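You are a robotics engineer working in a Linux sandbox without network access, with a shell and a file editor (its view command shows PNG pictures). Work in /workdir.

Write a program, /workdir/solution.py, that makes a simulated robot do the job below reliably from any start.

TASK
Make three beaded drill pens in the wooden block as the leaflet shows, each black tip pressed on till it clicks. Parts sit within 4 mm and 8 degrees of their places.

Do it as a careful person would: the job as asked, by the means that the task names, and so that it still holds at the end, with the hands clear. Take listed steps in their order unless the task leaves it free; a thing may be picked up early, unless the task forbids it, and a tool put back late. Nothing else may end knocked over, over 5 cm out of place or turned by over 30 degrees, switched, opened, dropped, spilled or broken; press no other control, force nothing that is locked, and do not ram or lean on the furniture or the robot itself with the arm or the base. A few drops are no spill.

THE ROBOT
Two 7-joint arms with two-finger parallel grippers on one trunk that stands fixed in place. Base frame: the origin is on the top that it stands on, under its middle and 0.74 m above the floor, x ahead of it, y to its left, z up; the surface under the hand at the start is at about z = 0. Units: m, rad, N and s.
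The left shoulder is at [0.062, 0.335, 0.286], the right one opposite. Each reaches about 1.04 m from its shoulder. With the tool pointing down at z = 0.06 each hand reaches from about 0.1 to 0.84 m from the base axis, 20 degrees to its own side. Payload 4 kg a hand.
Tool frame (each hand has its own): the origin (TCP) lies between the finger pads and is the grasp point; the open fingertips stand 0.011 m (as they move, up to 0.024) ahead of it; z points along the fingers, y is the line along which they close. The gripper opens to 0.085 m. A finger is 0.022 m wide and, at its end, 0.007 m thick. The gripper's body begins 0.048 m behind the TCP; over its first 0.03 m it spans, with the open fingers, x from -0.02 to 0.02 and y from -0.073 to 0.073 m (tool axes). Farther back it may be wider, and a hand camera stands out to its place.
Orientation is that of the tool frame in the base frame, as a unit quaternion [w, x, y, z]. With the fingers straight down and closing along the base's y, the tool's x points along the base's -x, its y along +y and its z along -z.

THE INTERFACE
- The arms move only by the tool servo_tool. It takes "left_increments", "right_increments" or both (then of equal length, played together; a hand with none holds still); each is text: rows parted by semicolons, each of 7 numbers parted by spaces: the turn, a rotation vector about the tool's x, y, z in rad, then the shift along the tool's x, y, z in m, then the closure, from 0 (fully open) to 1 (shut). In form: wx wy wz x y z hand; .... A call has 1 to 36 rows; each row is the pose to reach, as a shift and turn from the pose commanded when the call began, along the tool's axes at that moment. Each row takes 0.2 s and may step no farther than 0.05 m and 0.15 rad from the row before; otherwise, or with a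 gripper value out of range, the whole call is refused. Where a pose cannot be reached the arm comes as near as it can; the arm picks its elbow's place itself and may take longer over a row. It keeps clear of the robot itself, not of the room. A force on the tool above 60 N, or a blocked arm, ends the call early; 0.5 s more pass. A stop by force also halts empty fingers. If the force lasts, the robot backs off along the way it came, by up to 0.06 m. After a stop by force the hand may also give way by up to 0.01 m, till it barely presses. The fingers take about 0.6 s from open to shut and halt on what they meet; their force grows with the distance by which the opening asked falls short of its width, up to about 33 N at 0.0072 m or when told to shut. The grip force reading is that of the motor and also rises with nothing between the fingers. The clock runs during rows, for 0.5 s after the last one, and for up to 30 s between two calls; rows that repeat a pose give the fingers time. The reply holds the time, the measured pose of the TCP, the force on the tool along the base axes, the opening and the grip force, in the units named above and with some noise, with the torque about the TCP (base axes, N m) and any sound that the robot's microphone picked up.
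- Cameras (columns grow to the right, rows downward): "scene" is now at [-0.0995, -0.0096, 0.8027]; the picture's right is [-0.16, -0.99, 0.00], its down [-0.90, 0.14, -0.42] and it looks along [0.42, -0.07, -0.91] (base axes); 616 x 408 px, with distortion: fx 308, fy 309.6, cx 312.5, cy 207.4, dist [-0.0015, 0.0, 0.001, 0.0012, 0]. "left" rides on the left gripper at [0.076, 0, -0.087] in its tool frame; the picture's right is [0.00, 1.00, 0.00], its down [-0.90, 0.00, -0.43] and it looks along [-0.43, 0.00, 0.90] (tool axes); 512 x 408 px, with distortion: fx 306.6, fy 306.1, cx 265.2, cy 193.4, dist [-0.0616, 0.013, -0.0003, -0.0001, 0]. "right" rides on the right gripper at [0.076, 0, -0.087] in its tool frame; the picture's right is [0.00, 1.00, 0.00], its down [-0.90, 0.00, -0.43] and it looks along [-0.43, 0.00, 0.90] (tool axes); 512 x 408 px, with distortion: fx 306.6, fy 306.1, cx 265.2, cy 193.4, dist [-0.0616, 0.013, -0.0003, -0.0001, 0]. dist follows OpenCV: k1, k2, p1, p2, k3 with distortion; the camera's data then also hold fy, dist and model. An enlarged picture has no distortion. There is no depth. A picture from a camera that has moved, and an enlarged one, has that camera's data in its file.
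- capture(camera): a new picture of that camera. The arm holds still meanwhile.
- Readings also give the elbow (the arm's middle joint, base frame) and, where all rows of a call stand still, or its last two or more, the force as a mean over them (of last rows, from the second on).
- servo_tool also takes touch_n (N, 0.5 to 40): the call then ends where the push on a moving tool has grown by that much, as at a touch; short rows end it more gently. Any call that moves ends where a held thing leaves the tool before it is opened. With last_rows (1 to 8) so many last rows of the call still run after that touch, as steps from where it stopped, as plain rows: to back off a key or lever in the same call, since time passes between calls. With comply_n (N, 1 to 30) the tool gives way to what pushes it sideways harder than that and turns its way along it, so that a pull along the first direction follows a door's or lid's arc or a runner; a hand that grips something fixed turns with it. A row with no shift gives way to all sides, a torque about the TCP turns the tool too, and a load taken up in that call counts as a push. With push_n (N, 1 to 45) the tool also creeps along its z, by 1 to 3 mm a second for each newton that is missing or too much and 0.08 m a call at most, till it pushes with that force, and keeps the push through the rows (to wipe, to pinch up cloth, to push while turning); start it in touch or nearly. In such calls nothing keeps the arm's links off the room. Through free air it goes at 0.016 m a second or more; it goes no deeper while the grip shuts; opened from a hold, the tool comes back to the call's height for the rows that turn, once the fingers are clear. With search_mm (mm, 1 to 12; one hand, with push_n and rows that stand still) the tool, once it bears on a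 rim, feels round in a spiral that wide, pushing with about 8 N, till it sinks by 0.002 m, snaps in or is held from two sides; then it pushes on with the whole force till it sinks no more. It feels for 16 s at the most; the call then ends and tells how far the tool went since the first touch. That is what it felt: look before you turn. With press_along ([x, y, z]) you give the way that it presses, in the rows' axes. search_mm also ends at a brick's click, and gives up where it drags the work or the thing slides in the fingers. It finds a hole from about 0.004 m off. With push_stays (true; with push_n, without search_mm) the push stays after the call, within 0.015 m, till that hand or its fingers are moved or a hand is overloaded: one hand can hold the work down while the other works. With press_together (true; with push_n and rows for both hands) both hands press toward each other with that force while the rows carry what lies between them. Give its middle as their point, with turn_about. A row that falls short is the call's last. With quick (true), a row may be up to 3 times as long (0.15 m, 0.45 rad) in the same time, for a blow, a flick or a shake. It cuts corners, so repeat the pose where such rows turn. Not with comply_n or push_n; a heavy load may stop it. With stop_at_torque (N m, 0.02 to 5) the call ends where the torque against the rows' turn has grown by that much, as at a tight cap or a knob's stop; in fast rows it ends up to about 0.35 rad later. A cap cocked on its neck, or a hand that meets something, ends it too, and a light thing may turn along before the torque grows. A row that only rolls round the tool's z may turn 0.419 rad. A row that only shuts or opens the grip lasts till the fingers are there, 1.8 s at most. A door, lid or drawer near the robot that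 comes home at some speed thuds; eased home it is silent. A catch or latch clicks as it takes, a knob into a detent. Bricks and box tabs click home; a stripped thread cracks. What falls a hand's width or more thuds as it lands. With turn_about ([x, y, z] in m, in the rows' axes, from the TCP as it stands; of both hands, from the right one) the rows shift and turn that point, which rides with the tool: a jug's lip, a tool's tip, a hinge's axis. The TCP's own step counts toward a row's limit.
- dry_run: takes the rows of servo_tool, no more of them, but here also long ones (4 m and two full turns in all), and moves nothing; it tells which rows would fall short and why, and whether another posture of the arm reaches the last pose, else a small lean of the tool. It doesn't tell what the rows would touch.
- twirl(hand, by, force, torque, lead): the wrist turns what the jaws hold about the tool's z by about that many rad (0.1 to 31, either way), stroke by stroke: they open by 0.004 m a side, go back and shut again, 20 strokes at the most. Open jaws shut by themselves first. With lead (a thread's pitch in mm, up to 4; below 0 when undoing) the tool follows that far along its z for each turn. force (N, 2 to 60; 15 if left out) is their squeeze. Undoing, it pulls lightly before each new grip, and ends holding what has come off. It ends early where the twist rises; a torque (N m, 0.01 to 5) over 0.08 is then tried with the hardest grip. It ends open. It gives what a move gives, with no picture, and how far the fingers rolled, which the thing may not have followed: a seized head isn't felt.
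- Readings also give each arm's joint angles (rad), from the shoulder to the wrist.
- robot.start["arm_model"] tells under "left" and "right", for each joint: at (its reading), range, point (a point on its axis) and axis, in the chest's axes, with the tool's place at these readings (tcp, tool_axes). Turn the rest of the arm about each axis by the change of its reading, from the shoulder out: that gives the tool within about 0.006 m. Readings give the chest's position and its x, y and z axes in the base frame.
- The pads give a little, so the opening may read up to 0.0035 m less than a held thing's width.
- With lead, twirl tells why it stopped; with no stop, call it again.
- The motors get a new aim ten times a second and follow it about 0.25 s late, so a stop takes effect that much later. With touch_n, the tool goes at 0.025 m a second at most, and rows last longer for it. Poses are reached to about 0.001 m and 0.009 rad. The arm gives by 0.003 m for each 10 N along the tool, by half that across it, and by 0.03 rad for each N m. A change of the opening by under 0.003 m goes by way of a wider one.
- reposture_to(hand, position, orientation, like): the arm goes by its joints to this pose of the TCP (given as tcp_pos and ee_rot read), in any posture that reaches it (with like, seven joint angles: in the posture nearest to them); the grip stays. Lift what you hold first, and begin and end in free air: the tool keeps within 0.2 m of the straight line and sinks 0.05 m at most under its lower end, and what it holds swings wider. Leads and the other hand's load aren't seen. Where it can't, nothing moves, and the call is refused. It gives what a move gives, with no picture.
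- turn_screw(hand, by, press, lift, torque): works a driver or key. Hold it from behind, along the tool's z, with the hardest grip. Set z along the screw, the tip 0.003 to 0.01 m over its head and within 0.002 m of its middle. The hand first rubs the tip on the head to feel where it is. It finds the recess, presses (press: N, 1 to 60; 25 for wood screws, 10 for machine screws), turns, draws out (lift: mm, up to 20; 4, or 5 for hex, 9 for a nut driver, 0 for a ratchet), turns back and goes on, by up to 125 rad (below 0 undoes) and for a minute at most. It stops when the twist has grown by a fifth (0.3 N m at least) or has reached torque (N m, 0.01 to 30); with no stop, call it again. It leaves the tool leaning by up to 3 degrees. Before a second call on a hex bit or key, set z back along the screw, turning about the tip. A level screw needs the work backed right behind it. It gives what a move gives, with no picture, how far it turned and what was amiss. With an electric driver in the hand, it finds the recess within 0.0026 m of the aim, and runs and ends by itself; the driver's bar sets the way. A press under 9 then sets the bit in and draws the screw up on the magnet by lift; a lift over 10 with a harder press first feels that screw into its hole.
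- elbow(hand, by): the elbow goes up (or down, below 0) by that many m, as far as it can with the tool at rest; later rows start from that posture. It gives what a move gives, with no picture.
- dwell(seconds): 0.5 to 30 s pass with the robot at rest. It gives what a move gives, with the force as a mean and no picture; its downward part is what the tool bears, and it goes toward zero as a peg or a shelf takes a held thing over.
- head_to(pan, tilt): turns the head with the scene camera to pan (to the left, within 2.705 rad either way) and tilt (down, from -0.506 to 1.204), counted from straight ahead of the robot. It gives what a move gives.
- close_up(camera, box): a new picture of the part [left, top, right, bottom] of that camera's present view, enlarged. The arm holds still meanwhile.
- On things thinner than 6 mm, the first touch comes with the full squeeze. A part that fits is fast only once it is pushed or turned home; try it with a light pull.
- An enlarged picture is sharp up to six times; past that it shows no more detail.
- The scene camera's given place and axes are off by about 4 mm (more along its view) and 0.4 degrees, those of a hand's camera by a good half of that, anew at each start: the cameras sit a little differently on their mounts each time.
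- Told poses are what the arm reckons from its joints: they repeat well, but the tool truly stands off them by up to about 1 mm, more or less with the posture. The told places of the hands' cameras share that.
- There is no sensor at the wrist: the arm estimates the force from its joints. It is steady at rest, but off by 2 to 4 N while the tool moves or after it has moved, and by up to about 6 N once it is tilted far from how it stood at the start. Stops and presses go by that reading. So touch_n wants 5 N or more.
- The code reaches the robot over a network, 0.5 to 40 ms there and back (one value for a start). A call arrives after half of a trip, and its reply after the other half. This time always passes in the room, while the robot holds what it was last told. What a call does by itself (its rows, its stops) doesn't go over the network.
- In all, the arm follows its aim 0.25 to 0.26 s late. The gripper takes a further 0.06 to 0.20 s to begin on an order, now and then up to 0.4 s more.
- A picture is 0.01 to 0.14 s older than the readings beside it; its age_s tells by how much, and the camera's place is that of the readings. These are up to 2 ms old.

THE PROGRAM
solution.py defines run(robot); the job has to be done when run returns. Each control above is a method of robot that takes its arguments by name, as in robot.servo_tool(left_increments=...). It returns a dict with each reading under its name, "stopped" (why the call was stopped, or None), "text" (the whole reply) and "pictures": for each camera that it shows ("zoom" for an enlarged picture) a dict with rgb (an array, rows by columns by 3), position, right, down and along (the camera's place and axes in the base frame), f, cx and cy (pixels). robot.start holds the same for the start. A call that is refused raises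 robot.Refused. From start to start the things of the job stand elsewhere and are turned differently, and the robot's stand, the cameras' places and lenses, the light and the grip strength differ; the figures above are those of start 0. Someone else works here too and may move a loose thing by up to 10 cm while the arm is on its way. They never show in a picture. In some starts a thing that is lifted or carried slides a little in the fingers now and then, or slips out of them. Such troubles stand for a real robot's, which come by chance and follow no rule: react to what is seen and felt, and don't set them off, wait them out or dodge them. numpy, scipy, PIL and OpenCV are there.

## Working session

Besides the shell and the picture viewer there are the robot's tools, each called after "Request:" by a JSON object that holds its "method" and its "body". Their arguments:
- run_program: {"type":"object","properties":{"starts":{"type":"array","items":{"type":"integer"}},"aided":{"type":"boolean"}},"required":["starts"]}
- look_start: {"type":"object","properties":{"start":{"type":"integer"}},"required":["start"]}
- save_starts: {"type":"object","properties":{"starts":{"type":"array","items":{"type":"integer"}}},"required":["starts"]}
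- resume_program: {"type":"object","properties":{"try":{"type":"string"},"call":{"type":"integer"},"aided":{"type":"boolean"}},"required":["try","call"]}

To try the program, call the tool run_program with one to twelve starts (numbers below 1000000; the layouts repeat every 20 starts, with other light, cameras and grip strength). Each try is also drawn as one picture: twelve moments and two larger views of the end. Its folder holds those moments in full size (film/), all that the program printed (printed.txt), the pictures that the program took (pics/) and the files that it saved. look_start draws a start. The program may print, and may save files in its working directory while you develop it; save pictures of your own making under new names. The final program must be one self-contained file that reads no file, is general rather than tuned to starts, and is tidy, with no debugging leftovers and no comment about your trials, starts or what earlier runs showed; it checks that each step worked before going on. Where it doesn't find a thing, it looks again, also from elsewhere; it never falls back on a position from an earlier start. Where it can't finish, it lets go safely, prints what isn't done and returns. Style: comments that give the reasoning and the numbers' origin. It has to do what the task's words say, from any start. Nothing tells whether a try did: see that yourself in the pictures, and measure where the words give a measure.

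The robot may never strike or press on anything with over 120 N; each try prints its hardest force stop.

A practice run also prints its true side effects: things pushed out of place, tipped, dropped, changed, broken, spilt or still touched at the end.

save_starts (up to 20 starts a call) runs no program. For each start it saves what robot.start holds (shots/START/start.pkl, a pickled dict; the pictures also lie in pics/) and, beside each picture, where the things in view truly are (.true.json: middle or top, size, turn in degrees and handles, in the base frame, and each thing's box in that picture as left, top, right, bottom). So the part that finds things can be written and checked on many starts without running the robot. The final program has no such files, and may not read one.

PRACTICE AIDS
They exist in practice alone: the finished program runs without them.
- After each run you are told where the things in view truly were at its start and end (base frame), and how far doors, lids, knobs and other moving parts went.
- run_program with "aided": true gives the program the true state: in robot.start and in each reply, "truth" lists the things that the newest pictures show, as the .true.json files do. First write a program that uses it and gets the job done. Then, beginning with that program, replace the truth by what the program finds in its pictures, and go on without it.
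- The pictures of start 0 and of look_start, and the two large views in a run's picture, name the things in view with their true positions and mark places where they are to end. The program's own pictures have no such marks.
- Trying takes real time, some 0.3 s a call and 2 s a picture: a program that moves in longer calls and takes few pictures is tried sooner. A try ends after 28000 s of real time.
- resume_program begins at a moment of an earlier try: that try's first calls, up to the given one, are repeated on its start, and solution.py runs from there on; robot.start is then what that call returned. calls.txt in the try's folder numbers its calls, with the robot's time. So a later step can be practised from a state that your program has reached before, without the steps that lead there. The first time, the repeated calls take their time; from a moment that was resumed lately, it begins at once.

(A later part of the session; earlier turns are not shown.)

```bash
cd /workdir; cat dev/p2_arm.py dev/p5_motion.py
```

```text
# ------------------------------------------------------------------------------------------------
# The robot's body. The lengths and signs are those of robot.start["arm_model"] with all joints at
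# zero; its sideways offsets of under 7 mm are left out, since this model only judges reach and
# clearance. The hand's outline was measured in pictures that the other hand took of it.
# ------------------------------------------------------------------------------------------------

HANDS = ("left", "right")
SHOULDER = {"left": np.array([0.06, 0.33, 0.2857]), "right": np.array([0.06, -0.33, 0.2857])}
JOINT_SIGN = {"left": np.array([-1, 1, 1, 1, 1, 1, 1]), "right": np.array([1, 1, -1, 1, -1, 1, -1])}
UPPER_ARM, FOREARM, WRIST_TO_TCP = 0.4208, 0.3143, 0.3095
JOINT_LIMIT = np.array([3.054, 2.199, 3.054, 2.530, 3.054, 2.042, 3.054])
JOINT_SPARE = np.array([0.35, 0.15, 0.35, 0.06, 0.35, 0.12, 0.40])
HALF_TURN = np.diag([-1.0, -1.0, 1.0])
FULL_OPENING = 0.085
CAMERA_AT, CAMERA_LOOKS = np.array([0.076, 0, -0.087]), unit([-0.43, 0, 0.903])


def other(hand):
    return HANDS[1 - HANDS.index(hand)]


def forward(hand, joints):
    """Elbow, wrist and tool pose for joint readings."""
    a = np.moveaxis(np.asarray(joints) * JOINT_SIGN[hand], -1, 0)
    upper = turn(Z, a[0]) @ turn(Y, a[1])
    fore = upper @ turn(Z, a[2]) @ turn(Y, a[3])
    tool = fore @ turn(Z, a[4]) @ turn(Y, a[5]) @ turn(Z, a[6]) @ HALF_TURN
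    elbow = SHOULDER[hand] + UPPER_ARM * upper[..., 2]
    wrist = elbow + FOREARM * fore[..., 2]
    return elbow, wrist, pose(wrist + WRIST_TO_TCP * tool[..., 2], tool)


def inverse(hand, tool):
    """Joint readings with the elbow straight above the line from shoulder to wrist, and how far
    (rad) they stay inside their working range; that is negative for a pose out of reach."""
    reach = tool[..., :3, 3] - WRIST_TO_TCP * tool[..., :3, 2] - SHOULDER[hand]
    span = np.linalg.norm(reach, axis=-1)
    bend = np.arccos(np.clip((span**2 - UPPER_ARM**2 - FOREARM**2) / (2 * UPPER_ARM * FOREARM), -1, 1))
    swing = np.arctan2(reach[..., 1], reach[..., 0])
    lean = np.arccos(reach[..., 2] / span) - np.arctan2(FOREARM * np.sin(bend),
                                                        UPPER_ARM + FOREARM * np.cos(bend))
    rest = np.swapaxes(turn(Z, swing) @ turn(Y, lean + bend), -1, -2) @ tool[..., :3, :3] @ HALF_TURN
    joints = np.stack([swing, lean, 0 * swing, bend, np.arctan2(rest[..., 1, 2], rest[..., 0, 2]),
                       np.arccos(np.clip(rest[..., 2, 2], -1, 1)),
                       np.arctan2(rest[..., 2, 1], -rest[..., 2, 0])], -1) * JOINT_SIGN[hand]
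    spare = np.min(JOINT_LIMIT - JOINT_SPARE - np.abs(joints), axis=-1)
    # A stretched elbow or a straight wrist is a singular posture, where joints would have to race.
    return joints, np.minimum(spare, np.minimum(joints[..., 3] - 0.35, joints[..., 5] - 0.35))


def fingertips(opening):
    """How far the fingertips stand ahead of the TCP: they swing on links 57 mm long."""
    return -0.0328 + np.sqrt(0.0572**2 - (np.asarray(opening) / 2 - 0.0056) ** 2)


def hand_spheres(opening):
    """The hand as rows of x, y, z, radius and the berth that each piece is to be given."""
    tip, face = fingertips(opening), opening / 2
    knuckle = np.array([face + 0.020, tip - 0.049])
    spheres = []
    for side in (1, -1):
        for back in (0.0035, 0.008):
            spheres += [(x, side * (face + 0.0035), tip - back, 0.0037, 0.001)
                        for x in (-0.0078, -0.0026, 0.0026, 0.0078)]
        for back in (0.013, 0.021, 0.029, 0.037):
            spheres += [(x, side * (face + 0.0066), tip - back, 0.007, 0.002) for x in (-0.005, 0.005)]
        for share in (0, 0.33, 0.67, 1):
            y, z = knuckle + share * (np.array([0.057, -0.075]) - knuckle)
            spheres += [(x, side * y, z, 0.014, 0.004) for x in (-0.007, 0.007)]
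        for y, z in ((face + 0.010, tip - 0.048), (face / 2 + 0.015, -0.045), (0.022, -0.060), (0.006, -0.058)):
            spheres += [(x, side * y, z, 0.010, 0.002) for x in (-0.010, 0.010)]
        spheres += [(0, side * 0.022, -0.080, 0.025, 0.004), (0.068, side * 0.030, -0.158, 0.025, 0.006)]
    spheres += [(0, 0, z, 0.041, 0.006) for z in (-0.100, -0.130, -0.160, -0.200, -0.240, -0.275)]
    spheres += [(0.085, 0, -0.099, 0.023, 0.006), (0.055, 0, -0.120, 0.014, 0.006),
                (0.066, 0, -0.158, 0.025, 0.006), (-0.036, 0, -0.101, 0.026, 0.004), (0, 0, -0.058, 0.010, 0.002)]
    return np.array(spheres)


def arm_spheres(hand, elbow, wrist):
    """Upper arm and forearm in the same form, in the base frame."""
    share = np.linspace(0, 1, 6)[:, None]
    elbow, wrist = elbow[..., None, :], wrist[..., None, :]
    centres = np.concatenate([SHOULDER[hand] + share[2:] * (elbow - SHOULDER[hand]),
                              elbow + share[1:] * (wrist - elbow)], axis=-2)
    return np.concatenate([centres, np.broadcast_to([0.055, 0.010], centres.shape[:-1] + (2,))], -1)


def placed(spheres, frames):
    centres = apply(frames, spheres[:, :3])
    return np.concatenate([centres, np.broadcast_to(spheres[:, 3:], centres.shape[:-1] + (2,))], -1)


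@dataclass
class Solid:
    """An obstacle: a box with these half sizes, or the upright cylinder that fits in it."""
    frame: np.ndarray
    half: np.ndarray
    is_round: bool = False

    def __post_init__(self):
        self.extent = np.abs(self.frame[:3, :3]) @ self.half
        self.top = self.frame[2, 3] + self.extent[2]

    def distance(self, points):
        x, y, z = np.moveaxis(np.abs((points - self.frame[:3, 3]) @ self.frame[:3, :3]), -1, 0)
        if self.is_round:
            x, y = 0, np.sqrt(x * x + y * y)
        return np.sqrt(sum(np.maximum(value - half, 0) ** 2 for value, half in zip((x, y, z), self.half)))


def box(frame, low, high):
    low, high = np.asarray(low, float), np.asarray(high, float)
    return Solid(frame @ pose((low + high) / 2), (high - low) / 2)


def cylinder(start, end, radius):
    start, end = np.asarray(start, float), np.asarray(end, float)
    half = np.array([radius, radius, np.linalg.norm(end - start) / 2])
    return Solid(pose((start + end) / 2, frame_along(end - start)), half, True)


def arm_solids(hand, joints, opening=FULL_OPENING):
    """An arm that stands still, as an obstacle. The upper arm is drawn as wide as its shoulder and the
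    15 mm or so at which the robot itself stops the other hand."""
    elbow, wrist, tool = forward(hand, joints)
    upper, fore = unit(elbow - SHOULDER[hand]), unit(wrist - elbow)
    return [cylinder(SHOULDER[hand] - 0.05 * upper, elbow + 0.05 * upper, 0.068),
            cylinder(elbow - 0.05 * fore, wrist + 0.05 * fore, 0.058),
            box(tool, [-0.062, -0.058, -0.36], [0.11, 0.058, -0.072]),
            box(tool, [-0.022, -0.075, -0.09], [0.022, 0.075, -0.018]),
            box(tool, [-0.014, -opening / 2 - 0.016, -0.02], [0.014, opening / 2 + 0.016, 0.025])]


# The columns under the shoulders, and the head's pole with its foot and bracket.
TRUNK = [cylinder(top * [1, 1, 0], top + 0.045 * Z, 0.053) for top in SHOULDER.values()] + [
    cylinder([0, 0, 0], [0, 0, 0.045], 0.051),
    box(np.eye(4), [-0.10, -0.03, 0.04], [0.074, 0.03, 0.11]),
    cylinder([0, 0, 0.1], [-0.12, 0, 0.75], 0.03),
    box(np.eye(4), [-0.20, -0.08, 0.72], [-0.04, 0.08, 0.9])]


def clearance(spheres, solids, enough=0.03):
    """For each set of spheres, the least room that is left beyond their berths."""
    room = np.full(len(spheres), enough)
    if len(spheres):
        centres, reach = spheres[..., :3], spheres[0, :, 3] + spheres[0, :, 4]
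        low, high = centres.min(0), centres.max(0)
        middles, extents = np.array([(solid.frame[:3, 3], solid.extent) for solid in solids]).swapaxes(0, 1)[:, :, None]
        apart = (np.abs(middles - (low + high) / 2) - extents - (high - low) / 2).max(-1)
        for solid, near in zip(solids, apart < reach + enough):
            if near.any():
                room = np.minimum(room, np.min(solid.distance(centres[:, near]) - reach[near], axis=-1))
    return room


def hidden(eye, points, solids):
    """Whether one of the solids stands between the eye and each of the points."""
    sight = (eye - points)[..., None, :]
    along = np.geomspace(0.004, 0.8 * np.linalg.norm(sight, axis=-1).min(), 60)
    line = points[..., None, :] + unit(sight) * along[:, None]
    return np.any([solid.distance(line).min(-1) < 0.002 for solid in solids], axis=0)


def follow(hand, joints, path):
    """The joint readings along a path of tool poses. The arm picks its elbow's place by turning its
    joints as little as it can, so the pseudo-inverse foretells it."""
    nudges, course = np.vstack([np.zeros(7), 1e-5 * np.eye(7)]), []
    for target in path:
        for _ in range(2):
            poses = np.concatenate([forward(hand, joints + nudges)[2], target[None]])
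            turns = Rotation.from_matrix(poses[1:, :3, :3] @ poses[0, :3, :3].T).as_rotvec()
            steps = np.hstack([poses[1:, :3, 3] - poses[0, :3, 3], turns])
            jacobian = steps[:7].T / 1e-5
            joints = joints + jacobian.T @ np.linalg.solve(jacobian @ jacobian.T + 1e-5 * np.eye(6), steps[7])
        course.append(joints)
    return np.array(course)


# ------------------------------------------------------------------------------------------------
# Moving the arms
# ------------------------------------------------------------------------------------------------

class Trouble(Exception):
    """A step didn't work. The job lets go of what it holds, looks again and has another try."""


class Missing(Trouble):
    """A part is nowhere to be found. The other pens can still be made."""


class Hopeless(Trouble):
    """No other try can help."""


# A row may step 0.05 m and 0.15 rad; a call may have 36 rows.
ROW_STEP, ROW_TURN, CALL_ROWS = 0.046, 0.138, 36
# What was planned has to stay possible when the true poses differ from the planned ones by this much.
SLACK = 0.0012
RANDOM = np.random.default_rng(0)
ARM_EXCESS = 0.019      # with their berth, the arm's spheres are so much thicker than its links
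# Resting places, their y counted from the block: high enough for the other arm to work below and to
# leave the head's view free. The right one is as far out as the wall beside the table lets it be.
REST = {"left": pose([0.33, 0.55, 0.36], tool_rotation(0)), "right": pose([0.38, -0.455, 0.42], tool_rotation(0))}


def room_at(hand, tools, joints, spheres, solids, enough):
    """The clearance of the hand, and that of the arm, at each of these poses."""
    elbow, wrist, _ = forward(hand, joints)
    return np.array([clearance(placed(spheres, tools), solids, enough),
                     clearance(arm_spheres(hand, elbow, wrist), solids, enough)])


def arc(hand, start, goal):
    """The tool's path if the joints turn evenly. It goes round the arm's own column and takes the wrist
    the way round that its range allows."""
    ends = inverse(hand, np.array([start, goal]))[0]
    path = forward(hand, np.linspace(*ends, 200))[2]
    distance, angle = gap(path[1:], path[:-1])
    effort = np.concatenate([[0], np.cumsum(np.maximum(distance / ROW_STEP, angle / ROW_TURN))])
    shares = np.interp(np.linspace(0, effort[-1], int(effort[-1]) + 2)[1:], effort, np.linspace(0, 1, 200))
    return forward(hand, ends[0] + shares[:, None] * (ends[1] - ends[0]))[2]


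def lifted(hand, tool, height, spheres, solids):
    """The pose raised to this height, or as far toward it as the arm can go. If the other arm hangs over
    the hand, it backs away from that arm as it rises."""
    rises, best = np.linspace(0, max(height - tool[2, 3], 0), 12), tool
    away = unit((tool[:3, 3] - SHOULDER[other(hand)]) * [1, 1, 0])
    for slant in (0, 0.3, 0.6, 1) if rises[-1] else ():
        poses = shifted(tool, np.outer(rises, Z + slant * away))
        room = clearance(placed(spheres, poses), solids)
        free = room > min(room[0], 0.001) - SLACK + np.minimum(0.15 * slant * rises, 0.012)
        top = poses[max(np.logical_and.accumulate(free & (inverse(hand, poses)[1] > -0.05)).sum() - 1, 0)]
        best = top if top[2, 3] > best[2, 3] else best
        if free.all():
            break
    return best


def route(hand, start, goal, spheres, solids, least=0.3):
    """Rows that go up, across and down, at the lowest height that leaves room. The arm follows late and so
    cuts corners: the middle of a long way should have 18 mm more than its ends. None if no height leaves
    the least share of that."""
    best = None
    for height in (0, 0.07, 0.10, 0.14, 0.18, 0.22, 0.27, 0.33, 0.40):
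        first, last = (lifted(hand, end, height, spheres, solids) for end in (start, goal))
        across = arc(hand, first, last)
        corners = [start, first, *across, last, goal]
        legs = [straight(a, b, 0.014) for a, b in zip(corners, corners[1:])]
        fine = np.concatenate(legs)
        away = np.minimum(gap(fine, start)[0], np.linalg.norm((fine - goal)[:, :2, 3], axis=-1))
        by_hand, by_arm = room_at(hand, fine, inverse(hand, fine)[0], spheres, solids, 0.02) + SLACK
        share = min((by_hand / (0.0005 + np.minimum(0.2 * away, 0.018)))[len(legs[0]):].min(),
                    1 + by_arm.min() / ARM_EXCESS)
        if share > least:
            up, down = (list(straight(a, b, 0.035)) * bool(gap(a, b)[0]) for a, b in ((start, first), (last, goal)))
            best, least = np.array([*up, *across, *down]), share + 0.1
        if share > 1:
            break
    return best


def joint_route(hand, start, goal, spheres, solids):
    """Postures from start to goal between which the joints may turn evenly; None if none are found. If the
    direct way is barred, postures drawn at random are linked to each end, till one of them links to both."""
    def room(course):
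        by_hand, by_arm = room_at(hand, forward(hand, course)[2], course, spheres, solids, 0.012)
        return np.minimum(by_hand, by_arm + ARM_EXCESS)

    def free(a, b):
        """The arm's model errs by 5 mm or so. Twice that is kept, but for less near an end that has less."""
        course = np.linspace(a, b, int(np.abs(b - a).max() / 0.02) + 2)
        wanted = (at_ends - SLACK + 0.03 * np.abs(course[:, None] - ends).max(-1)).min(-1)
        return np.all(room(course) > np.minimum(wanted, 0.010))

    ends, trees = np.array([start, goal]), ([[start]], [[goal]])
    at_ends = room(ends)
    if free(start, goal):
        return ends
    for spread in np.linspace(0.1, 0.6, 500):
        via = start + RANDOM.random() * (goal - start) + spread * RANDOM.standard_normal(7) * [1, 0.5, 0, 1, 1, 1, 2]
        if np.all(np.abs(via) < JOINT_LIMIT - JOINT_SPARE) and min(via[3], via[5]) > 0.4:
            nearest = [min(tree, key=lambda way: np.abs(way[-1] - via).max()) for tree in trees]
            links = [(tree, way) for tree, way in zip(trees, nearest) if free(way[-1], via)]
            if len(links) == 2:
                return np.array([*nearest[0], via, *nearest[1][::-1]])
            for tree, way in links:
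                tree.append(way + [via])
    return None


class Arms:
    """The robot's readings, and moves that keep clear of the bench."""

    def __init__(self, robot):
        self.robot, self.reply, self.bench = robot, robot.start, None
        self.asked = {hand: FULL_OPENING for hand in HANDS}
        self.rest_poses = {hand: self.tool(hand) for hand in HANDS}
        self.load = None        # the part that is held,
        self.holder = None      # the hand that holds it,
        self.hold = None        # and its pose in that tool's frame
        self.clicks = 0

    def call(self, control, **arguments):
        try:
            reply = getattr(self.robot, control)(**arguments)
        except self.robot.Refused as refusal:
            raise Trouble(f"{control} was refused: {refusal}") from None
        self.clicks += any(word in str(reply.get("heard")) for word in ("snap", "click"))
        if "left_tcp_pos" in reply:
            self.reply = reply
        return reply

    def tool(self, hand):
        w, x, y, z = self.reply[hand + "_ee_rot"]
        return pose(self.reply[hand + "_tcp_pos"], Rotation.from_quat([x, y, z, w]).as_matrix())

    def joints(self, hand):
        return np.array(self.reply[hand + "_joint angles"])

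    def opening(self, hand):
        return self.reply[hand + "_gripper_width"]

    def grips(self, hand):
        """Whether something keeps the fingers from shutting as far as they were asked to."""
        return self.opening(hand) > max(self.asked[hand], 0) + 0.0015

    def force(self, hand):
        return np.array(self.reply[hand + "_wrist_force"])

    def rows(self, hand, path):
        steps = np.linalg.inv(self.tool(hand)) @ path
        closure = np.clip(1 - self.asked[hand] / FULL_OPENING, 0, 1)
        table = np.column_stack([Rotation.from_matrix(steps[:, :3, :3]).as_rotvec(), steps[:, :3, 3],
                                 np.full(len(steps), closure)])
        return {hand + "_increments": ";".join(" ".join(f"{v:.5f}" for v in row) for row in table)}

    def play(self, hand, path, **options):
        """Run through the poses; tell why the robot stopped early, if it did."""
        for piece in np.array_split(path, -(-len(path) // CALL_ROWS)) if len(path) else ():
            if gap(self.tool(hand), piece[0])[0] > 0.0495 or gap(self.tool(hand), piece[0])[1] > 0.1485:
                return "the arm fell short"
            reply = self.call("servo_tool", **self.rows(hand, piece), **options)
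            if reply["stopped"]:
                return reply["stopped"]
        return None

    def line(self, hand, goal, step=0.02, **options):
        return self.play(hand, straight(self.tool(hand), goal, step), **options)

    def settle(self, hand, goal):
        """A long move ends up to 2 mm short. A short one makes that up, and brings the arm to rest."""
        for _ in range(3):
            self.line(hand, goal)
            distance, angle = gap(self.tool(hand), goal)
            if distance < 0.0003 and angle < 0.005:
                break

    def set_opening(self, hand, opening):
        """One row that only works the fingers lasts till they are there."""
        self.asked[hand] = opening
        self.call("servo_tool", **{hand + "_increments":
                                   f"0 0 0 0 0 0 {np.clip(1 - opening / FULL_OPENING, 0, 1):.4f}"})

    def holds(self, hand):
        return self.load is not None and self.holder == hand

    def load_frame(self):
        return self.tool(self.holder) @ self.hold

    def obstacles(self, hand, without=None, resting=False):
        """All that this arm must not touch; the other arm as it stands, or as it will rest."""
        idle, solids = other(hand), TRUNK + (self.bench.solids(without) if self.bench else [])
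        if self.holds(idle):
            solids += self.load.shape.solids(self.load_frame())
        elif resting and not self.rests(idle):
            return solids + arm_solids(idle, inverse(idle, self.rest_poses[idle])[0])
        return solids + arm_solids(idle, self.joints(idle), self.opening(idle))

    def outline(self, hand):
        if self.holds(hand):
            return np.vstack([hand_spheres(self.opening(hand)), self.load.shape.spheres(self.hold)])
        return hand_spheres(self.asked[hand])

    def has_way(self, hand, goal, opening):
        """Whether the empty hand has a plain way there, from where it is or from its resting place."""
        spheres, solids = hand_spheres(opening), self.obstacles(hand, resting=True)
        return any(route(hand, start, goal, spheres, solids) is not None
                   for start in (self.tool(hand), self.rest_poses[hand]))

    def suits_rows(self, hand, path):
        """Rows are quick, but let the elbow wander. Tell whether it stays near its place and clear of
        things along this path, and whether the robot agrees that every row can be reached."""
        course = follow(hand, self.joints(hand), path)
        elbows, wrists, _ = forward(hand, course)
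        return (np.linalg.norm(elbows[-1] - forward(hand, inverse(hand, path[-1])[0])[0]) < 0.10
                and np.all(np.abs(course) < JOINT_LIMIT - 0.02)
                and clearance(arm_spheres(hand, elbows, wrists), self.obstacles(hand)).min() > 0
                and "fall short" not in self.call(
                    "dry_run", **self.rows(hand, path[::-1][::-(-len(path) // CALL_ROWS)][::-1]))["text"])

    def reposture(self, hand, goal):
        """Go there by the joints, which also rights the elbow; tell why the robot stopped, if it did. It turns
        them evenly only while the tool stays near the straight line, so the way is cut into short hops."""
        way = joint_route(hand, self.joints(hand), inverse(hand, goal)[0], self.outline(hand), self.obstacles(hand))
        if way is None:
            return "there is no free way"
        for a, b in zip(way, way[1:]):
            for joints in np.linspace(a, b, int(np.abs(b - a).max() / 0.8) + 2)[1:]:
                tool = forward(hand, joints)[2]
                reply = self.call("reposture_to", hand=hand, position=tool[:3, 3].tolist(), like=joints.tolist(),
                                  orientation=Rotation.from_matrix(tool[:3, :3]).as_quat()[[3, 0, 1, 2]].tolist())
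                if reply["stopped"]:
                    return reply["stopped"]
        return None

    def travel(self, hand, goal):
        """Move through free air: by rows if there is a roomy way that suits them, else up, across by the
        joints, and down."""
        spheres, solids = self.outline(hand), self.obstacles(hand)
        path = route(hand, self.tool(hand), goal, spheres, solids, 0.6)
        if path is not None and self.suits_rows(hand, path):
            stopped = self.play(hand, path)
        else:
            first, last = (lifted(hand, end, 0.22, spheres, solids) for end in (self.tool(hand), goal))
            stopped = self.line(hand, first, 0.035) or self.reposture(hand, last) or self.line(hand, goal, 0.035)
        distance, angle = gap(self.tool(hand), goal)
        if stopped or distance > 0.01 or angle > 0.05:
            raise Trouble(f"the {hand} arm didn't arrive: {stopped or 'it fell short'}")

    def rests(self, hand):
        return gap(self.tool(hand), self.rest_poses[hand])[0] < 0.02

    def rest(self, hand):
        if not self.rests(hand):
            self.travel(hand, self.rest_poses[hand])

    def rest_both(self):
        """The higher hand first: it may stand in the other's way."""
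        for hand in sorted(HANDS, key=lambda hand: -self.tool(hand)[2, 3]):
            self.rest(hand)

    def bring(self, hand, goal, opening):
        """Take an empty hand there. The other arm rests meanwhile, unless it holds a part up to be seen."""
        if not self.holds(other(hand)):
            self.rest(other(hand))
        self.asked[hand] = opening
        self.travel(hand, goal)
        if abs(self.opening(hand) - opening) > 0.0015:
            self.set_opening(hand, opening)
        self.settle(hand, goal)
```

```bash
cd /workdir; cat dev/p7_find.py
```

```text
# ------------------------------------------------------------------------------------------------
# Finding things in pictures
# ------------------------------------------------------------------------------------------------

# How each colour shows: its red, green and blue as shares of the strongest of the three, and the tone
# of that one against the floor's. These are medians over pictures from all three cameras.
LOOKS = {"silver": (1, 0.90, 0.78, -0.21), "lilac": (1, 0.78, 0.89, -0.40), "red": (1, 0.32, 0.30, -0.11),
         "green": (0.50, 1, 0.47, -0.32), "purple": (0.87, 0.50, 1, -0.40), "orange": (1, 0.53, 0.21, 0.04),
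         "teal": (0.41, 1, 0.93, -0.24), "pink": (1, 0.54, 0.66, 0.06), "yellow": (1, 0.81, 0.19, 0.06),
         "blue": (0.40, 0.57, 1, -0.26), "white": (1, 0.96, 0.88, 0.12), "black": (1, 0.90, 0.80, -1.10)}
BOARD_LOOK = np.array([1, 0.84, 0.605])
COARSE = (0.003, 0.0015, 0.0007)                 # blurs for pictures with a pixel or two to the mm
FINE = (0.003, 0.0015, 0.0007, 0.0004, 0.0002)   # and for enlarged ones with eight or so
MEASURED = 1.0                                   # the score given to a part after a close look
STANDING, LEANING = np.pi / 2, 0.6               # slopes of a part's axis


def best_matches(view, frames, points, bright):
    """The few frames under which the picture is most nearly bright and dark at the points as told."""
    agreement = []
    for some in np.array_split(frames, 50):     # to save memory
        seen = view.tones_at(apply(some, points)).mean(-1)
        agreement.extend(unit(seen - seen.mean(-1, keepdims=True)) @ (bright - bright.mean()))
    return frames[np.argsort(agreement)[:-9:-1]]


def find_block(view, model):
    """The dark block on its pale board, anywhere within the arms' reach."""
    x, y = grid((-0.09, 0.15, 0.012), (-0.13, 0.135, 0.012))
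    beyond = np.maximum(np.abs(x + 0.012) - 0.040, np.abs(y) - 0.105)
    points = np.column_stack([x, y, np.where(beyond > 0, BOARD_TOP, BLOCK_TOP)])
    keep = (beyond < -0.004) | (beyond > np.where(x > 0, 0.025, 0.008))     # the block hides what is behind it
    x, y, yaw = grid((0.15, 0.52, 0.012), (-0.3, 0.3, 0.012), (-0.32, 0.33, 0.08))
    frames = best_matches(view, pose(np.column_stack([x, y, 0 * x]), turn(Z, yaw)), points[keep], beyond[keep] > 0)
    return best_fit([Fit(model, frame, [0.008, 0.008, 0, 0, 0, 0.04]) for frame in frames],
                    [view], (0.012, 0.006, 0.003))


def find_leaflet(view, bench_frame):
    """The white sheet with its dark panel, behind the board."""
    y, z = grid((-0.24, 0.25, 0.02), (-0.025, 0.11, 0.014))
    within = [(y < left) & (y > right) & (z > bottom) & (z < top) for left, right, bottom, top in (SHEET, PANEL)]
    points, shades = np.column_stack([0 * y, y, z]), np.select(within[::-1], [0, 1], 0.7)
    x, y, yaw = grid((0.16, 0.36, 0.012), (-0.3, 0.3, 0.012), (-0.32, 0.33, 0.08))
    frames = bench_frame @ pose(np.column_stack([x, y, 0 * x]), turn(Z, yaw) @ turn(Y, LEAFLET_LEAN))
    return best_fit([Fit(LEAFLET_MODEL, frame, [0.008, 0.008, 0, 0, 0.01, 0.04])
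                     for frame in best_matches(view, frames, points, shades)], [view], (0.012, 0.006, 0.003))


def floors(bench, view, point):
    """The places on the line of sight through the point where a small part could rest, each with the
    height of its floor. Near an edge there are two."""
    places, covered = [], False
    for corners in (BLOCK, BOARD, TABLE):
        place = view.level_with(point, corners[1][2] + 0.008)
        if bench.over(corners, place, 0.012) and not covered:
            places.append((place, corners[1][2]))
        covered = covered or bench.over(corners, place, -0.012)
    return places


class RestingFit(Fit):
    """One picture hardly tells how far off a part is; that it touches its floor does. So every pose is
    moved along the line of sight till it does."""

    def __init__(self, shape, eye, floor, *arguments):
        super().__init__(shape.model, *arguments)
        self.corners, self.eye, self.floor = shape.corners, eye, floor

    def pose_at(self, offset):
        frame = super().pose_at(offset)
        sight = frame[:3, 3] - self.eye
        return shifted(frame, sight * (self.floor - apply(frame, self.corners)[:, 2].min()) / sight[2])


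def slopes_of(shape):
    """How steeply a resting part's axis may rise, the commonest way first. A lying barrel sags from its
    collar toward its rod; any part may lean on an edge, a tip with either end."""
    if shape is BARREL:
        return -0.06, 0.15, -0.25
    return (STANDING, 0, LEANING, -LEANING) if shape is TIP else (STANDING, 0, LEANING)


def resting_fits(shape, view, point, floor, slope):
    """Guesses for a part that rests on this floor where the point shows, its axis at about this slope."""
    centre, support = view.level_with(point, floor + shape.width / 2), (shape, view.position, floor)
    if slope == STANDING:
        return [RestingFit(*support, pose(centre, turn(Z, yaw)), [0.003, 0.003, 0, 0, 0, 0.2 * bool(shape.period)])
                for yaw in np.arange(0, shape.period or 0.1, 0.4)]
    # A bead lies on a flat, and a tip with its blade any way up. What shows of a barrel is its body.
    rolls, rolling = ((0, 0.8, 1.6, 2.4), 0.3) if shape is TIP else ((shape.period / 2,), 0.1 * (slope > 0))
    step, ahead, lengthwise = (0.26, 0.018, 0.012) if shape is BARREL else (0.52, 0, 0.16 * shape.length)
    spread = [0.002, 0.003, lengthwise, step / 2, 0.03 + 0.35 * abs(slope), rolling]
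    fits = []
    for bearing in np.arange(0, np.pi if shape.reversible and not slope else 6.2, step):
        axes = turn(Z, bearing) @ turn(Y, -slope) @ frame_along(X, Z)
        fits += [RestingFit(*support, pose(centre + ahead * axes[:, 2], axes @ turn(Z, roll)), spread, axes)
                 for roll in rolls]
    return fits


def misfit(colour, tones, floor_tones, shaded=False):
    """How far these tones are from the colour's, in units of their usual scatter. Gloss makes a strong
    colour paler or deeper and lends black the hue of its floor. Only greys differ by brightness, and
    they too only where the hand doesn't shade them."""
    middle, look = np.median(tones, axis=0), np.array(LOOKS[colour])
    error = np.append(np.exp(middle - middle.max()), middle.max() - floor_tones.max()) - look
    paler = np.append(1 - look[:3], 0)
    error -= 0.55 * paler * (error @ paler) / max(paler @ paler, 0.25)
    scatter = np.array([0.075, 0.06, 0.085, 0.2 if colour in ("silver", "white", "black") and not shaded else 0.5])
    return np.linalg.norm(error / scatter) / (1.6 if colour == "black" else 1)


def colour_misfit(view, part):
    """The same for what the picture shows within the part's outline."""
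    corners = max(part.shape.pieces, key=len) * 0.85
    outline = cv2.convexHull(np.rint(view.project(apply(part.frame, corners))).astype(np.int32))
    within = cv2.fillConvexPoly(np.zeros(view.size[::-1], np.uint8), outline, 1) > 0
    around = part.position + 0.02 * turn(view.frame[:3, 2], np.arange(0, 6.2, 0.2)) @ view.frame[:3, 0]
    floor_tones = np.median(view.tones_at(around[None])[0], axis=0)
    return misfit(part.colour, view.tones[within], floor_tones, view.is_close) if within.any() else np.inf


def table_scale(view):
    return view.scale(view.level_with(view.position + view.ray(view.size / 2), 0))


def blobs(view):
    """Spots of about a bead's size that are more colourful, brighter or darker than what is round them:
    how marked each is, a point on the line of sight to it, the tones in its middle and those round it."""
    scale = table_scale(view)
    floor = np.log(cv2.medianBlur(view.rgb, int(0.025 * scale) * 2 + 1).astype(np.float32) + 12)
    change = cv2.GaussianBlur(view.tones, (0, 0), 1) - floor
    grey = change.mean(-1)
    near, reach = int(0.003 * scale) + 1, np.ones((int(0.008 * scale) * 2 + 1,) * 2, np.uint8)
    for contrast in (3 * np.linalg.norm(change - grey[..., None], axis=-1), 2 * grey, -0.7 * grey):
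        smooth = cv2.GaussianBlur(contrast.clip(0, 2), (0, 0), 0.0055 * scale)
        # The lesser of the two curvatures: a spot falls off every way, an edge or a seam only one way.
        xx, yy, xy = (cv2.Sobel(smooth, -1, *order, scale=(0.0055 * scale) ** 2 / 4)
                      for order in ((2, 0), (0, 2), (1, 1)))
        marked = cv2.GaussianBlur(-(xx + yy) - np.hypot(xx - yy, 2 * xy), (0, 0), 1)
        for row, column in np.argwhere((marked == cv2.dilate(marked, reach)) & (marked > 0.04)):
            if view.inside(np.array([column, row]), 0.014 * scale):
                tones = view.tones[row - near:row + near + 1, column - near:column + near + 1].reshape(-1, 3)
                yield marked[row, column], view, view.position + view.ray([column, row]), tones, floor[row, column]


def polished(fit, shape, view, cover):
    """A part that is wrongly turned about its axis still matches most of its edges. So such rivals get a
    second chance against a close look's best fit."""
    rivals = [fit.rival(fit.frame @ pose(rotation=turn(Z, spin))) for spin in np.arange(0, shape.period or 0.1, 0.2)]
    best = best_fit(rivals, [view], FINE[2:], cover)
    return best if best.score > fit.score + 0.02 else fit


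def is_sunk(bench, part):
    """Whether the part would be where the board, the block, a rail or a pen is."""
    points = apply(part.frame, part.shape.model.points[::7])
    depths = [np.minimum(bench.local(corners, points) - corners[0] + Z, corners[1] - bench.local(corners, points))
              for corners in (BOARD, BLOCK, *RACK_BOXES[:2])]
    return np.min(depths, axis=-1).max() > 0.003 or any(
        np.linalg.norm((pen[0].position - part.position)[:2]) < 0.010 for pen in bench.pens if pen)


def judged(view, bench, colour, fits, blurs, cover=(), draws=150):
    """The best of the guesses, as a part. Its score is that of its edges, less for a wrong colour, for an
    impossible place, and for being mostly hidden: a few edges match easily by chance."""
    fit = best_fit(fits, [view], blurs, cover, draws)
    if view.is_close:
        fit = polished(fit, SHAPE_OF[colour], view, cover)
    part = Part(colour, fit.frame)
    shown, whole = (len(fit.model.seen(fit.frame, view, things)[0]) for things in (cover, ()))
    part.score = (fit.score * min(2 * shown / max(whole, 1), 1) - 0.02 * colour_misfit(view, part) ** 2
                  - 0.4 * fit.score * is_sunk(bench, part))
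    return part


def lengthwise_contrast(view, frame, cover):
    """How much worse a barrel's outline matches when it is moved 12 mm along itself. A true one loses 0.1
    to 0.25 with its collar and its ends; any straight edge or seam matches as well as before."""
    score = Fit(BARREL.model, frame, [0, 0, 0.012, 0, 0, 0], frame[:3, :3]).scorer(view, cover, 0.0007, 1000)
    there, *moved = score(np.outer([0, 1, -1], np.ones(6)))
    return there - max(moved)


def identify(view, bench, colour, point, blurs, enough, cover=(), draws=150):
    """How a part of this colour would best explain what shows at the point. Rarer ways to rest are
    tried only while the commoner ones score less than enough."""
    best = Part(colour, pose(point), -np.inf)
    for slope in slopes_of(SHAPE_OF[colour]):
        for _, floor in floors(bench, view, point) if best.score < enough else ():
            fits = resting_fits(SHAPE_OF[colour], view, point, floor, slope)
            part = judged(view, bench, colour, fits, blurs, cover, draws)
            part.score -= 0.03 * (0.1 < abs(slope) < STANDING)
            if part.shape is BARREL:
                part.score -= 4 * max(0.08 - lengthwise_contrast(view, part.frame, cover), 0)
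            best = max(best, part, key=lambda part: part.score)
        if best.score < 0.05 and slope != STANDING:
            break
    return best


def covers(part, view, point, border):
    sight = view.position + np.outer(np.linalg.norm(part.position - view.position) + np.arange(-0.03, 0.03, 0.003),
                                     unit(point - view.position))
    return min(solid.distance(sight).min() for solid in part.shape.solids(part.frame)) <= border


def sightings(views, bench, blockers):
    """The loose parts that these pictures seem to show."""
    wanted, found = [colour for colour in LOOKS if bench.missing(colour)], []
    for slot in (bench.frame @ RACK).reshape(-1, 2, 4, 4) if "silver" in wanted else ():
        middle = slot[:, :3, 3].mean(0)
        view = min(views, key=lambda view: np.abs(view.project(middle) / view.size - 0.5).max())
        if view.inside(view.project(middle), 0.015 * view.scale(middle)):
            fits = [Fit(BARREL.model, way, [0.003, 0.001, 0.0005, 0, 0, 0.01]) for way in slot]
            part = judged(view, bench, "silver", fits, COARSE)
            part.score += 0.12      # two guesses match by chance far less than a free search does
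            found += [part] * bool(part.score > 0.39)
    if len(found) >= bench.missing("silver") > 0:
        wanted.remove("silver")
    markings = apply(bench.block, np.vstack([HOLES, DOTS]))
    for marked, view, point, tones, floor_tones in sorted((blob for view in views for blob in blobs(view)),
                                                          key=lambda blob: -blob[0]):
        places = floors(bench, view, point)
        if (not places or any(part.score > 0.33 and covers(part, view, point, 0.004) for part in found)
                or np.linalg.norm(markings - view.level_with(point, BLOCK_TOP), axis=-1).min() < 0.008
                or any(covers(part, view, point, 0.002) for part in sum(bench.pens, []))
                or hidden(view.position, places[0][0], blockers)):
            continue
        rivals = [identify(view, bench, colour, point, COARSE, 0.38) for colour in wanted
                  if misfit(colour, tones, floor_tones) < 2.8]
        if rivals:
            found.append(max(rivals, key=lambda part: part.score))
            found[-1].score -= max(0.15 - marked, 0)
    return found


def in_plain_view(views, points, blockers):
    return np.any([view.inside(view.project(points), 0.02 * table_scale(view)) & (view.depth(points) > 0)
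                   for view in views], axis=0) & ~hidden(views[0].position, points, blockers)


def notice(views, bench, blockers):
    """Bring the list of loose parts up to date with pictures from one place. Sure sightings are all
    kept, doubtful ones only while too few parts of their colour are known."""
    found = sightings(views, bench, blockers)
    for part in found:
        part.score -= 0.12 * sum(decoy.colour == part.colour and gap(decoy.frame, part.frame)[0] < 0.015
                                 for decoy in bench.decoys)
    found += [part for part in bench.loose
              if part.score >= MEASURED or not in_plain_view(views, part.position, blockers)]
    bench.loose, bench.doubts = [], []
    for part in sorted(found, key=lambda part: -part.score):
        lacking = sum(known.colour == part.colour for known in bench.loose) < bench.missing(part.colour)
        if part.score > 0.03 and all(gap(part.frame, known.frame)[0] > 0.013 for known in bench.loose + bench.doubts):
            (bench.loose if part.score > (0.27 if lacking else 0.42) else bench.doubts).append(part)
```

```bash
cd /workdir; sed -n 95,200p dev/p4_kit.py; cat dev/q_trace.py | head -90; cat dev/mk.sh dev/b.sh
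```

```text
# The bench's frame lies on the table under the block's middle hole, with y along the row of holes.
BOARD_TOP, BLOCK_TOP = 0.009, 0.049
BODY_TOP, ROD_TOP = BLOCK_TOP - COLLAR_AT + np.array([0.0098, 0.0603])     # of a barrel in its hole
BOARD = ([-0.100, -0.400, 0], [0.160, 0.400, BOARD_TOP])
BLOCK = ([-0.052, -0.105, BOARD_TOP], [0.028, 0.105, BLOCK_TOP])
TRAY = ([-0.135, 0.434, 0], [0.43, 0.70, 0.062])
TABLE = ([-0.375, -0.570, -0.2], [0.44, 0.70, 0])       # walls stand behind it and to its right
HOLES = np.array([(0, y, BLOCK_TOP) for y in (0.065, 0, -0.065)])
DOTS = np.array([hole - x * X for hole in HOLES for x in (0.0185, 0.030, 0.0415)])     # the colour legend
PEGS = np.array([(x, 0.360, 0) for x in (-0.050, 0.010, 0.070)])       # for the grips, and for the small parts:
PINS = np.array([(x, y, 0) for x in (-0.055, 0, 0.055) for y in (-0.160, -0.215, -0.270, -0.340)])
RAILS, SLOTS = (-0.0336, 0.0095), (0.160, 0.220, 0.280)
# A barrel lies in a slot with its nib forward, or turned round about the middle between the rails.
RACK = np.array([pose([np.mean(RAILS) + 0.017 * way, y, 0.034], frame_along(way * X, Z))
                 for y in SLOTS for way in (-1, 1)])


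def cuboid(low, high):
    return np.array([(x, y, z) for x in (low[0], high[0]) for y in (low[1], high[1]) for z in (low[2], high[2])])


def rectangle(left, right, bottom, top):
    return np.array([(0, left, bottom), (0, right, bottom), (0, right, top), (0, left, top), (0, left, bottom)]), -X


RACK_BOXES = [([x - 0.004, 0.140, BOARD_TOP], [x + 0.004, 0.300, 0.0292]) for x in RAILS] + [
    ([x - 0.004, y - 0.0095, 0.0292], [x + 0.004, y + 0.0095, 0.0340]) for x in RAILS for y in SLOTS]     # cheeks
CIRCLES = [(centre + rings(1, 5.1, 24)[1][0] * [1, 1, 0], Z) for centre in (*HOLES, *DOTS)]
BLOCK_MODEL = Model([cuboid(*BLOCK)], CIRCLES, 0.002)
BOARD_MODEL = Model([cuboid(*corners) for corners in (BOARD, *RACK_BOXES[:2])], [], 0.003)
BENCH_MODEL = Model([cuboid(*corners) for corners in (BLOCK, BOARD, *RACK_BOXES[:2])], CIRCLES, 0.003)
# The leaflet is an A3 sheet that leans back; the dark view from above is at its lower right.
LEAFLET_LEAN, SHEET, PANEL = 0.56, (0.210, -0.210, 0.003, 0.300), (-0.010, -0.190, 0.014, 0.081)
LEAFLET_MODEL = Model([], [rectangle(*SHEET), rectangle(*PANEL)], 0.004)


@dataclass
class Bench:
    """Everything that stands on the table."""
    frame: np.ndarray                                       # of the board
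    block: np.ndarray                                       # the same, till the loose block is shifted
    leaflet: np.ndarray                                     # middle of its foot, z up its face
    loose: list = field(default_factory=list)
    pens: list = field(default_factory=lambda: [[], [], []])
    doubts: list = field(default_factory=list)              # what the last pictures showed too faintly
    decoys: list = field(default_factory=list)              # what a close look showed not to be a part

    @property
    def parts(self):
        return self.loose + sum(self.pens, [])

    def point(self, *local):
        return apply(self.frame, [local])[0]

    def local(self, corners, points):
        """The points in the frame that these corners are given in."""
        frame = self.block if corners is BLOCK else self.frame
        return (np.asarray(points) - frame[:3, 3]) @ frame[:3, :3]

    def over(self, corners, point, border=0.0):
        at = self.local(corners, point)[:2]
        return np.all(at > np.subtract(corners[0][:2], border)) and np.all(at < np.add(corners[1][:2], border))

    def dismiss(self, part):
        self.loose.remove(part)
        self.decoys.append(part)

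    def move_block(self, frame):
        for part in sum(self.pens, []):
            part.frame = frame @ np.linalg.inv(self.block) @ part.frame
        self.block = frame

    def seat(self, pen, shape):
        """The place of the next part on this pen, turned as the leaflet's view from above has it. The
        grip rests on the barrel's collar, the first bead on the top of its body."""
        if shape is BARREL:
            height = -COLLAR_AT
        elif shape is GRIP:
            height = 0.003 - shape.foot
        else:
            height = BODY_TOP - BLOCK_TOP + sum(part.shape.length for part in self.pens[pen][2:]) - shape.foot
        return self.block @ pose(HOLES[pen] + height * Z)

    def missing(self, colour):
        """How many parts of this colour the pens still lack."""
        return sum(STEPS, ()).count(colour) - sum(part.colour == colour for part in sum(self.pens, []))

    def furniture(self):
        return [box(self.frame, *corners) for corners in (
            BOARD, TRAY, ([-1, -1, -0.2], [1, 1.5, 0]), ([-1, -1, 0], [1, TABLE[0][1], 2]),
            ([TABLE[1][0], -1, 0], [1, 1.5, 2]), ([-1, 0.85, 0], [1, 1.5, 2]),      # shelves stand to the left
            ([-0.11, 0.47, 0], [0.43, 1.2, 0.11]))                                  # cloths in the tray
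        ] + [box(self.block, *BLOCK), box(self.leaflet, [-0.003, -0.215, 0], [0.05, 0.215, 0.303])]

    def solids(self, without=None):
        solids = self.furniture() + [box(self.frame, *corners) for corners in RACK_BOXES]
        for feet, height, radius in ((PEGS, 0.026, 0.004), (PINS, 0.015, 0.002)):
            solids += [cylinder(foot, foot + height * Z, radius) for foot in apply(self.frame, feet)]
        return solids + [solid for part in self.parts if part is not without
                         for solid in part.shape.solids(part.frame)]

    def cover(self, point, without=()):
        """The things near this point, which may hide some of what is there."""
        return [(BOARD_MODEL, self.frame), (BLOCK_MODEL, self.block)] + [
            (part.shape.model, part.frame) for part in self.parts
            if part not in without and np.linalg.norm((part.position - point)[:2]) < 0.08]


# ---- development tracer (never part of the final program) ----
import sys as _sys, time as _time, pickle as _pickle, os as _os, traceback as _tb
from PIL import Image as _Image
np.set_printoptions(precision=1, suppress=True, linewidth=200)
_T = dict(f=None, n=0, job=None, fits=[], truth=None)
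def _log(*a):
    j = _T['job']; print('%6.1f' % (j.arms.reply.get('clock', 0) if j else 0), *a, file=_T['f'], flush=True)
def _mname(m):
    for s, n in ((BARREL, 'barrel'), (GRIP, 'grip'), (TALL_BEAD, 'tall'), (WIDE_BEAD, 'wide'), (TIP, 'tip')):
        if m is s.model: return n
    return 'board' if m is BOARD_MODEL else 'bench' if m is BENCH_MODEL else 'block' if m is BLOCK_MODEL else 'other'
_best_fit = best_fit
def best_fit(fits, views, blurs, cover=(), draws=300):
    fit = _best_fit(fits, views, blurs, cover, draws)
    fr = _sys._getframe(1); names = []
    while fr and len(names) < 5: names.append(fr.f_code.co_name); fr = fr.f_back
    if 'sightings' not in names and 'notice' not in names and not (names[0] == 'polished' and fit.score < _sys._getframe(1).f_locals['fit'].score + 0.02):
        who = [n for n in names if n not in ('judged', 'identify', 'refit', 'polished')][0]; v = views[-1]; im = v.rgb.copy()
        p, _, w = fit.model.seen(fit.frame, v, cover)
        for u in v.project(p): cv2.circle(im, (int(round(u[0])), int(round(u[1]))), 1, (0, 255, 0), -1)
        _T['n'] += 1; _Image.fromarray(im).save('f%03d_%s.jpg' % (_T['n'], who), quality=90)
        o = fit.mean * fit.spread
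        _log('   fit#%d %s %s n=%d score %.2f' % (_T['n'], who, _mname(fit.model), len(fits), fit.score), 'mm', o[:3] * 1000, 'deg', np.degrees(o[3:]))
        j = _T['job']
        if _T.get('keep') and len(views) == 1:
            _T['fits'].append(dict(n=_T['n'], who=who, png=cv2.imencode('.png', v.rgb)[1], cam=(v.told, v.frame, v.focal, v.centre, v.distortion), shape=_mname(fit.model), guess=fit.guess, frame=fit.frame, score=fit.score,
                hand=j.hand, tool=j.hand and j.arms.tool(j.hand), opening=j.hand and j.arms.opening(j.hand), hold=j.arms.hold, load=j.arms.load and j.arms.load.colour, bench=j.bench and j.bench.frame,
                pens=j.bench and [[(q.colour, q.frame) for q in pen] for pen in j.bench.pens], truth=_T['truth']))
    return fit
_call = Arms.call
def _traced_call(self, control, **a):
    r = _call(self, control, **a); _T['truth'] = r.get('truth', _T['truth']); _T['calls'] = _T.get('calls', 0) + 1
    h = a.get('hand') or ('left' if 'left_increments' in a else 'right')
    extra = [l for l in r['text'].split('\n') if any(k in l.lower() for k in ('heard',))]
    if control in ('servo_tool', 'reposture_to'): _T.setdefault('moves', []).append(dict(n=_T['calls'], control=control, hand=h, args=a, text=r['text'][:300], load=self.load and self.load.colour, hold=self.hold, **{k: r[k] for k in r if k.startswith(('left_', 'right_', 'clock'))}))
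    short = [k for k in r if 'out of reach' in k or 'fall short' in k]
    extra += [str(r[k])[:110] for k in short]
    if r.get('stopped') or extra or ('touch_n' in a and np.abs(self.force(h)).max() > 5) or (control == 'reposture_to' and (np.abs(self.joints(h) - a['like']).max() > 0.15 or np.abs(self.force(h)).max() > 7)):
        _log('   call', _T['calls'], control, h[0], {k: v for k, v in a.items() if k.endswith('_n')}, 'stop:', r.get('stopped'), 'z %.1f' % (self.tool(h)[2, 3] * 1000), 'F', self.force(h), 'w %.1f' % (self.opening(h) * 1000), *extra)
    return r
Arms.call = _traced_call
def _wrap(owner, name, show):
    f = getattr(owner, name) if isinstance(owner, type) else globals()[name]
    def g(*a, **k):
        t = _time.process_time()
        try: r = f(*a, **k)
        except Trouble as e:
            if not getattr(e, 'told', 0): _log('!! TROUBLE in', name, '-', e, '(call %d)' % _T['calls']); e.told = 1
            raise
        s = show(r, *a)
        if s is not None: _log(name, s, '[%.0fs cpu]' % (_time.process_time() - t) if _time.process_time() - t > 2 else '')
        return r
    setattr(owner, name, g) if isinstance(owner, type) else globals().__setitem__(name, g)
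def _p(p): return '%s%s%s:%.2f' % (p.colour[:3], (p.position * 1000).round().astype(int).tolist(), '' if p.upright else 'L', p.score)
def _pl(pl): return pl and '%s cost %.1f tilt %.0f w%.0f %s' % (pl.hand, pl.cost, np.degrees(tilt_of(pl.pick)), pl.width * 1000, 'LAY' if pl.goal.pen is None else '')
_wrap(None, 'plan_for', lambda r, a, p, pen: '%s -> %s' % (_p(p), _pl(r)))
_wrap(None, 'notice', lambda r, v, b, k: (' '.join(_p(p) for p in b.loose) + ' ?? ' + ' '.join(_p(p) for p in b.doubts[:12])).replace(', ', ','))
_wrap(None, 'joint_route', lambda r, h, *a: '%s %s' % (h, r is not None and len(r)))
_wrap(None, 'camera_correction', lambda r, *a: '%.2f %s' % (r[1], r[0][:3, 3] * 1000))
_wrap(Scout, 'inspect', lambda r, s, h, p: _T.setdefault('seen', []).append((r, p.colour, p.frame)) or '%s %s%s' % (r, _p(p), '' if p.upright else ' slope %.0f' % np.degrees(np.arcsin(p.axis[2]))))
_wrap(Scout, 'look_on_pen', lambda r, s, c, p, seat: r and 'rise %.1f yaw %.1f' % ((p.position[2] - seat[2, 3]) * 1000, np.degrees(gap(p.frame, seat)[1])) or 'None')
_wrap(Job, 'press', lambda r, j, *a: '%s F %s z %.1f' % (r, j.arms.force(j.hand), j.arms.tool(j.hand)[2, 3] * 1000))
_wrap(Scout, 'look_at', lambda r, s, p, *a: '%s %s' % (r, p * 1000))
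_wrap(Job, 'correct', lambda r, *a: '%s' % r)
_wrap(None, 'cramped_plan', lambda r, a, p, pen: '%s -> %s' % (_p(p), _pl(r)))
_wrap(Job, 'reach_for', lambda r, *a: _pl(r[1]))
_wrap(Job, 'grasp', lambda r, j, *a: 'w %.1f N %.0f' % (j.arms.opening(j.hand) * 1000, j.arms.reply[j.hand + '_grip_force']))
_wrap(Job, 'carry', lambda r, j, *a: 'tilt %.0f' % np.degrees(tilt_of(j.arms.tool(j.hand))))
_wrap(Job, 'lower', lambda r, *a: 'short %.1f' % (r * 1000))
_wrap(Job, 'add', lambda r, j, pen, c: '===== pen %d %s %s (call %d)' % (pen, c, c in [p.colour for p in j.bench.pens[pen]], _T['calls']))
for _n in ('pick_up', 'put_on_pen', 'set_down', 'let_go', 'make_pens'): _wrap(Job, _n, lambda *a: None)
_init = Job.__init__
def _traced_init(self, robot): _init(self, robot); _T['job'] = self
Job.__init__ = _traced_init
_run = run
def run(robot):
    _T['f'] = open('trace.txt', 'w'); _T['keep'] = True; t = _time.time()
    try: _run(robot)
    except Exception: _log(_tb.format_exc()); print(_tb.format_exc()[-700:])
    finally:
        _log('END real %.0f' % (_time.time() - t)); _pickle.dump(_T['fits'], open('fits.pkl', 'wb')); _pickle.dump(_T.get('moves'), open('moves.pkl', 'wb'))
#!/bin/bash
cd /workdir; dev/b.sh dev/p[0-8]*.py dev/q_trace.py && python -c "import solution" && (python -m pyflakes solution.py 2>/dev/null | head)
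#!/bin/bash
cd /workdir; cat "$@" > solution.py; python3 -m py_compile solution.py
```

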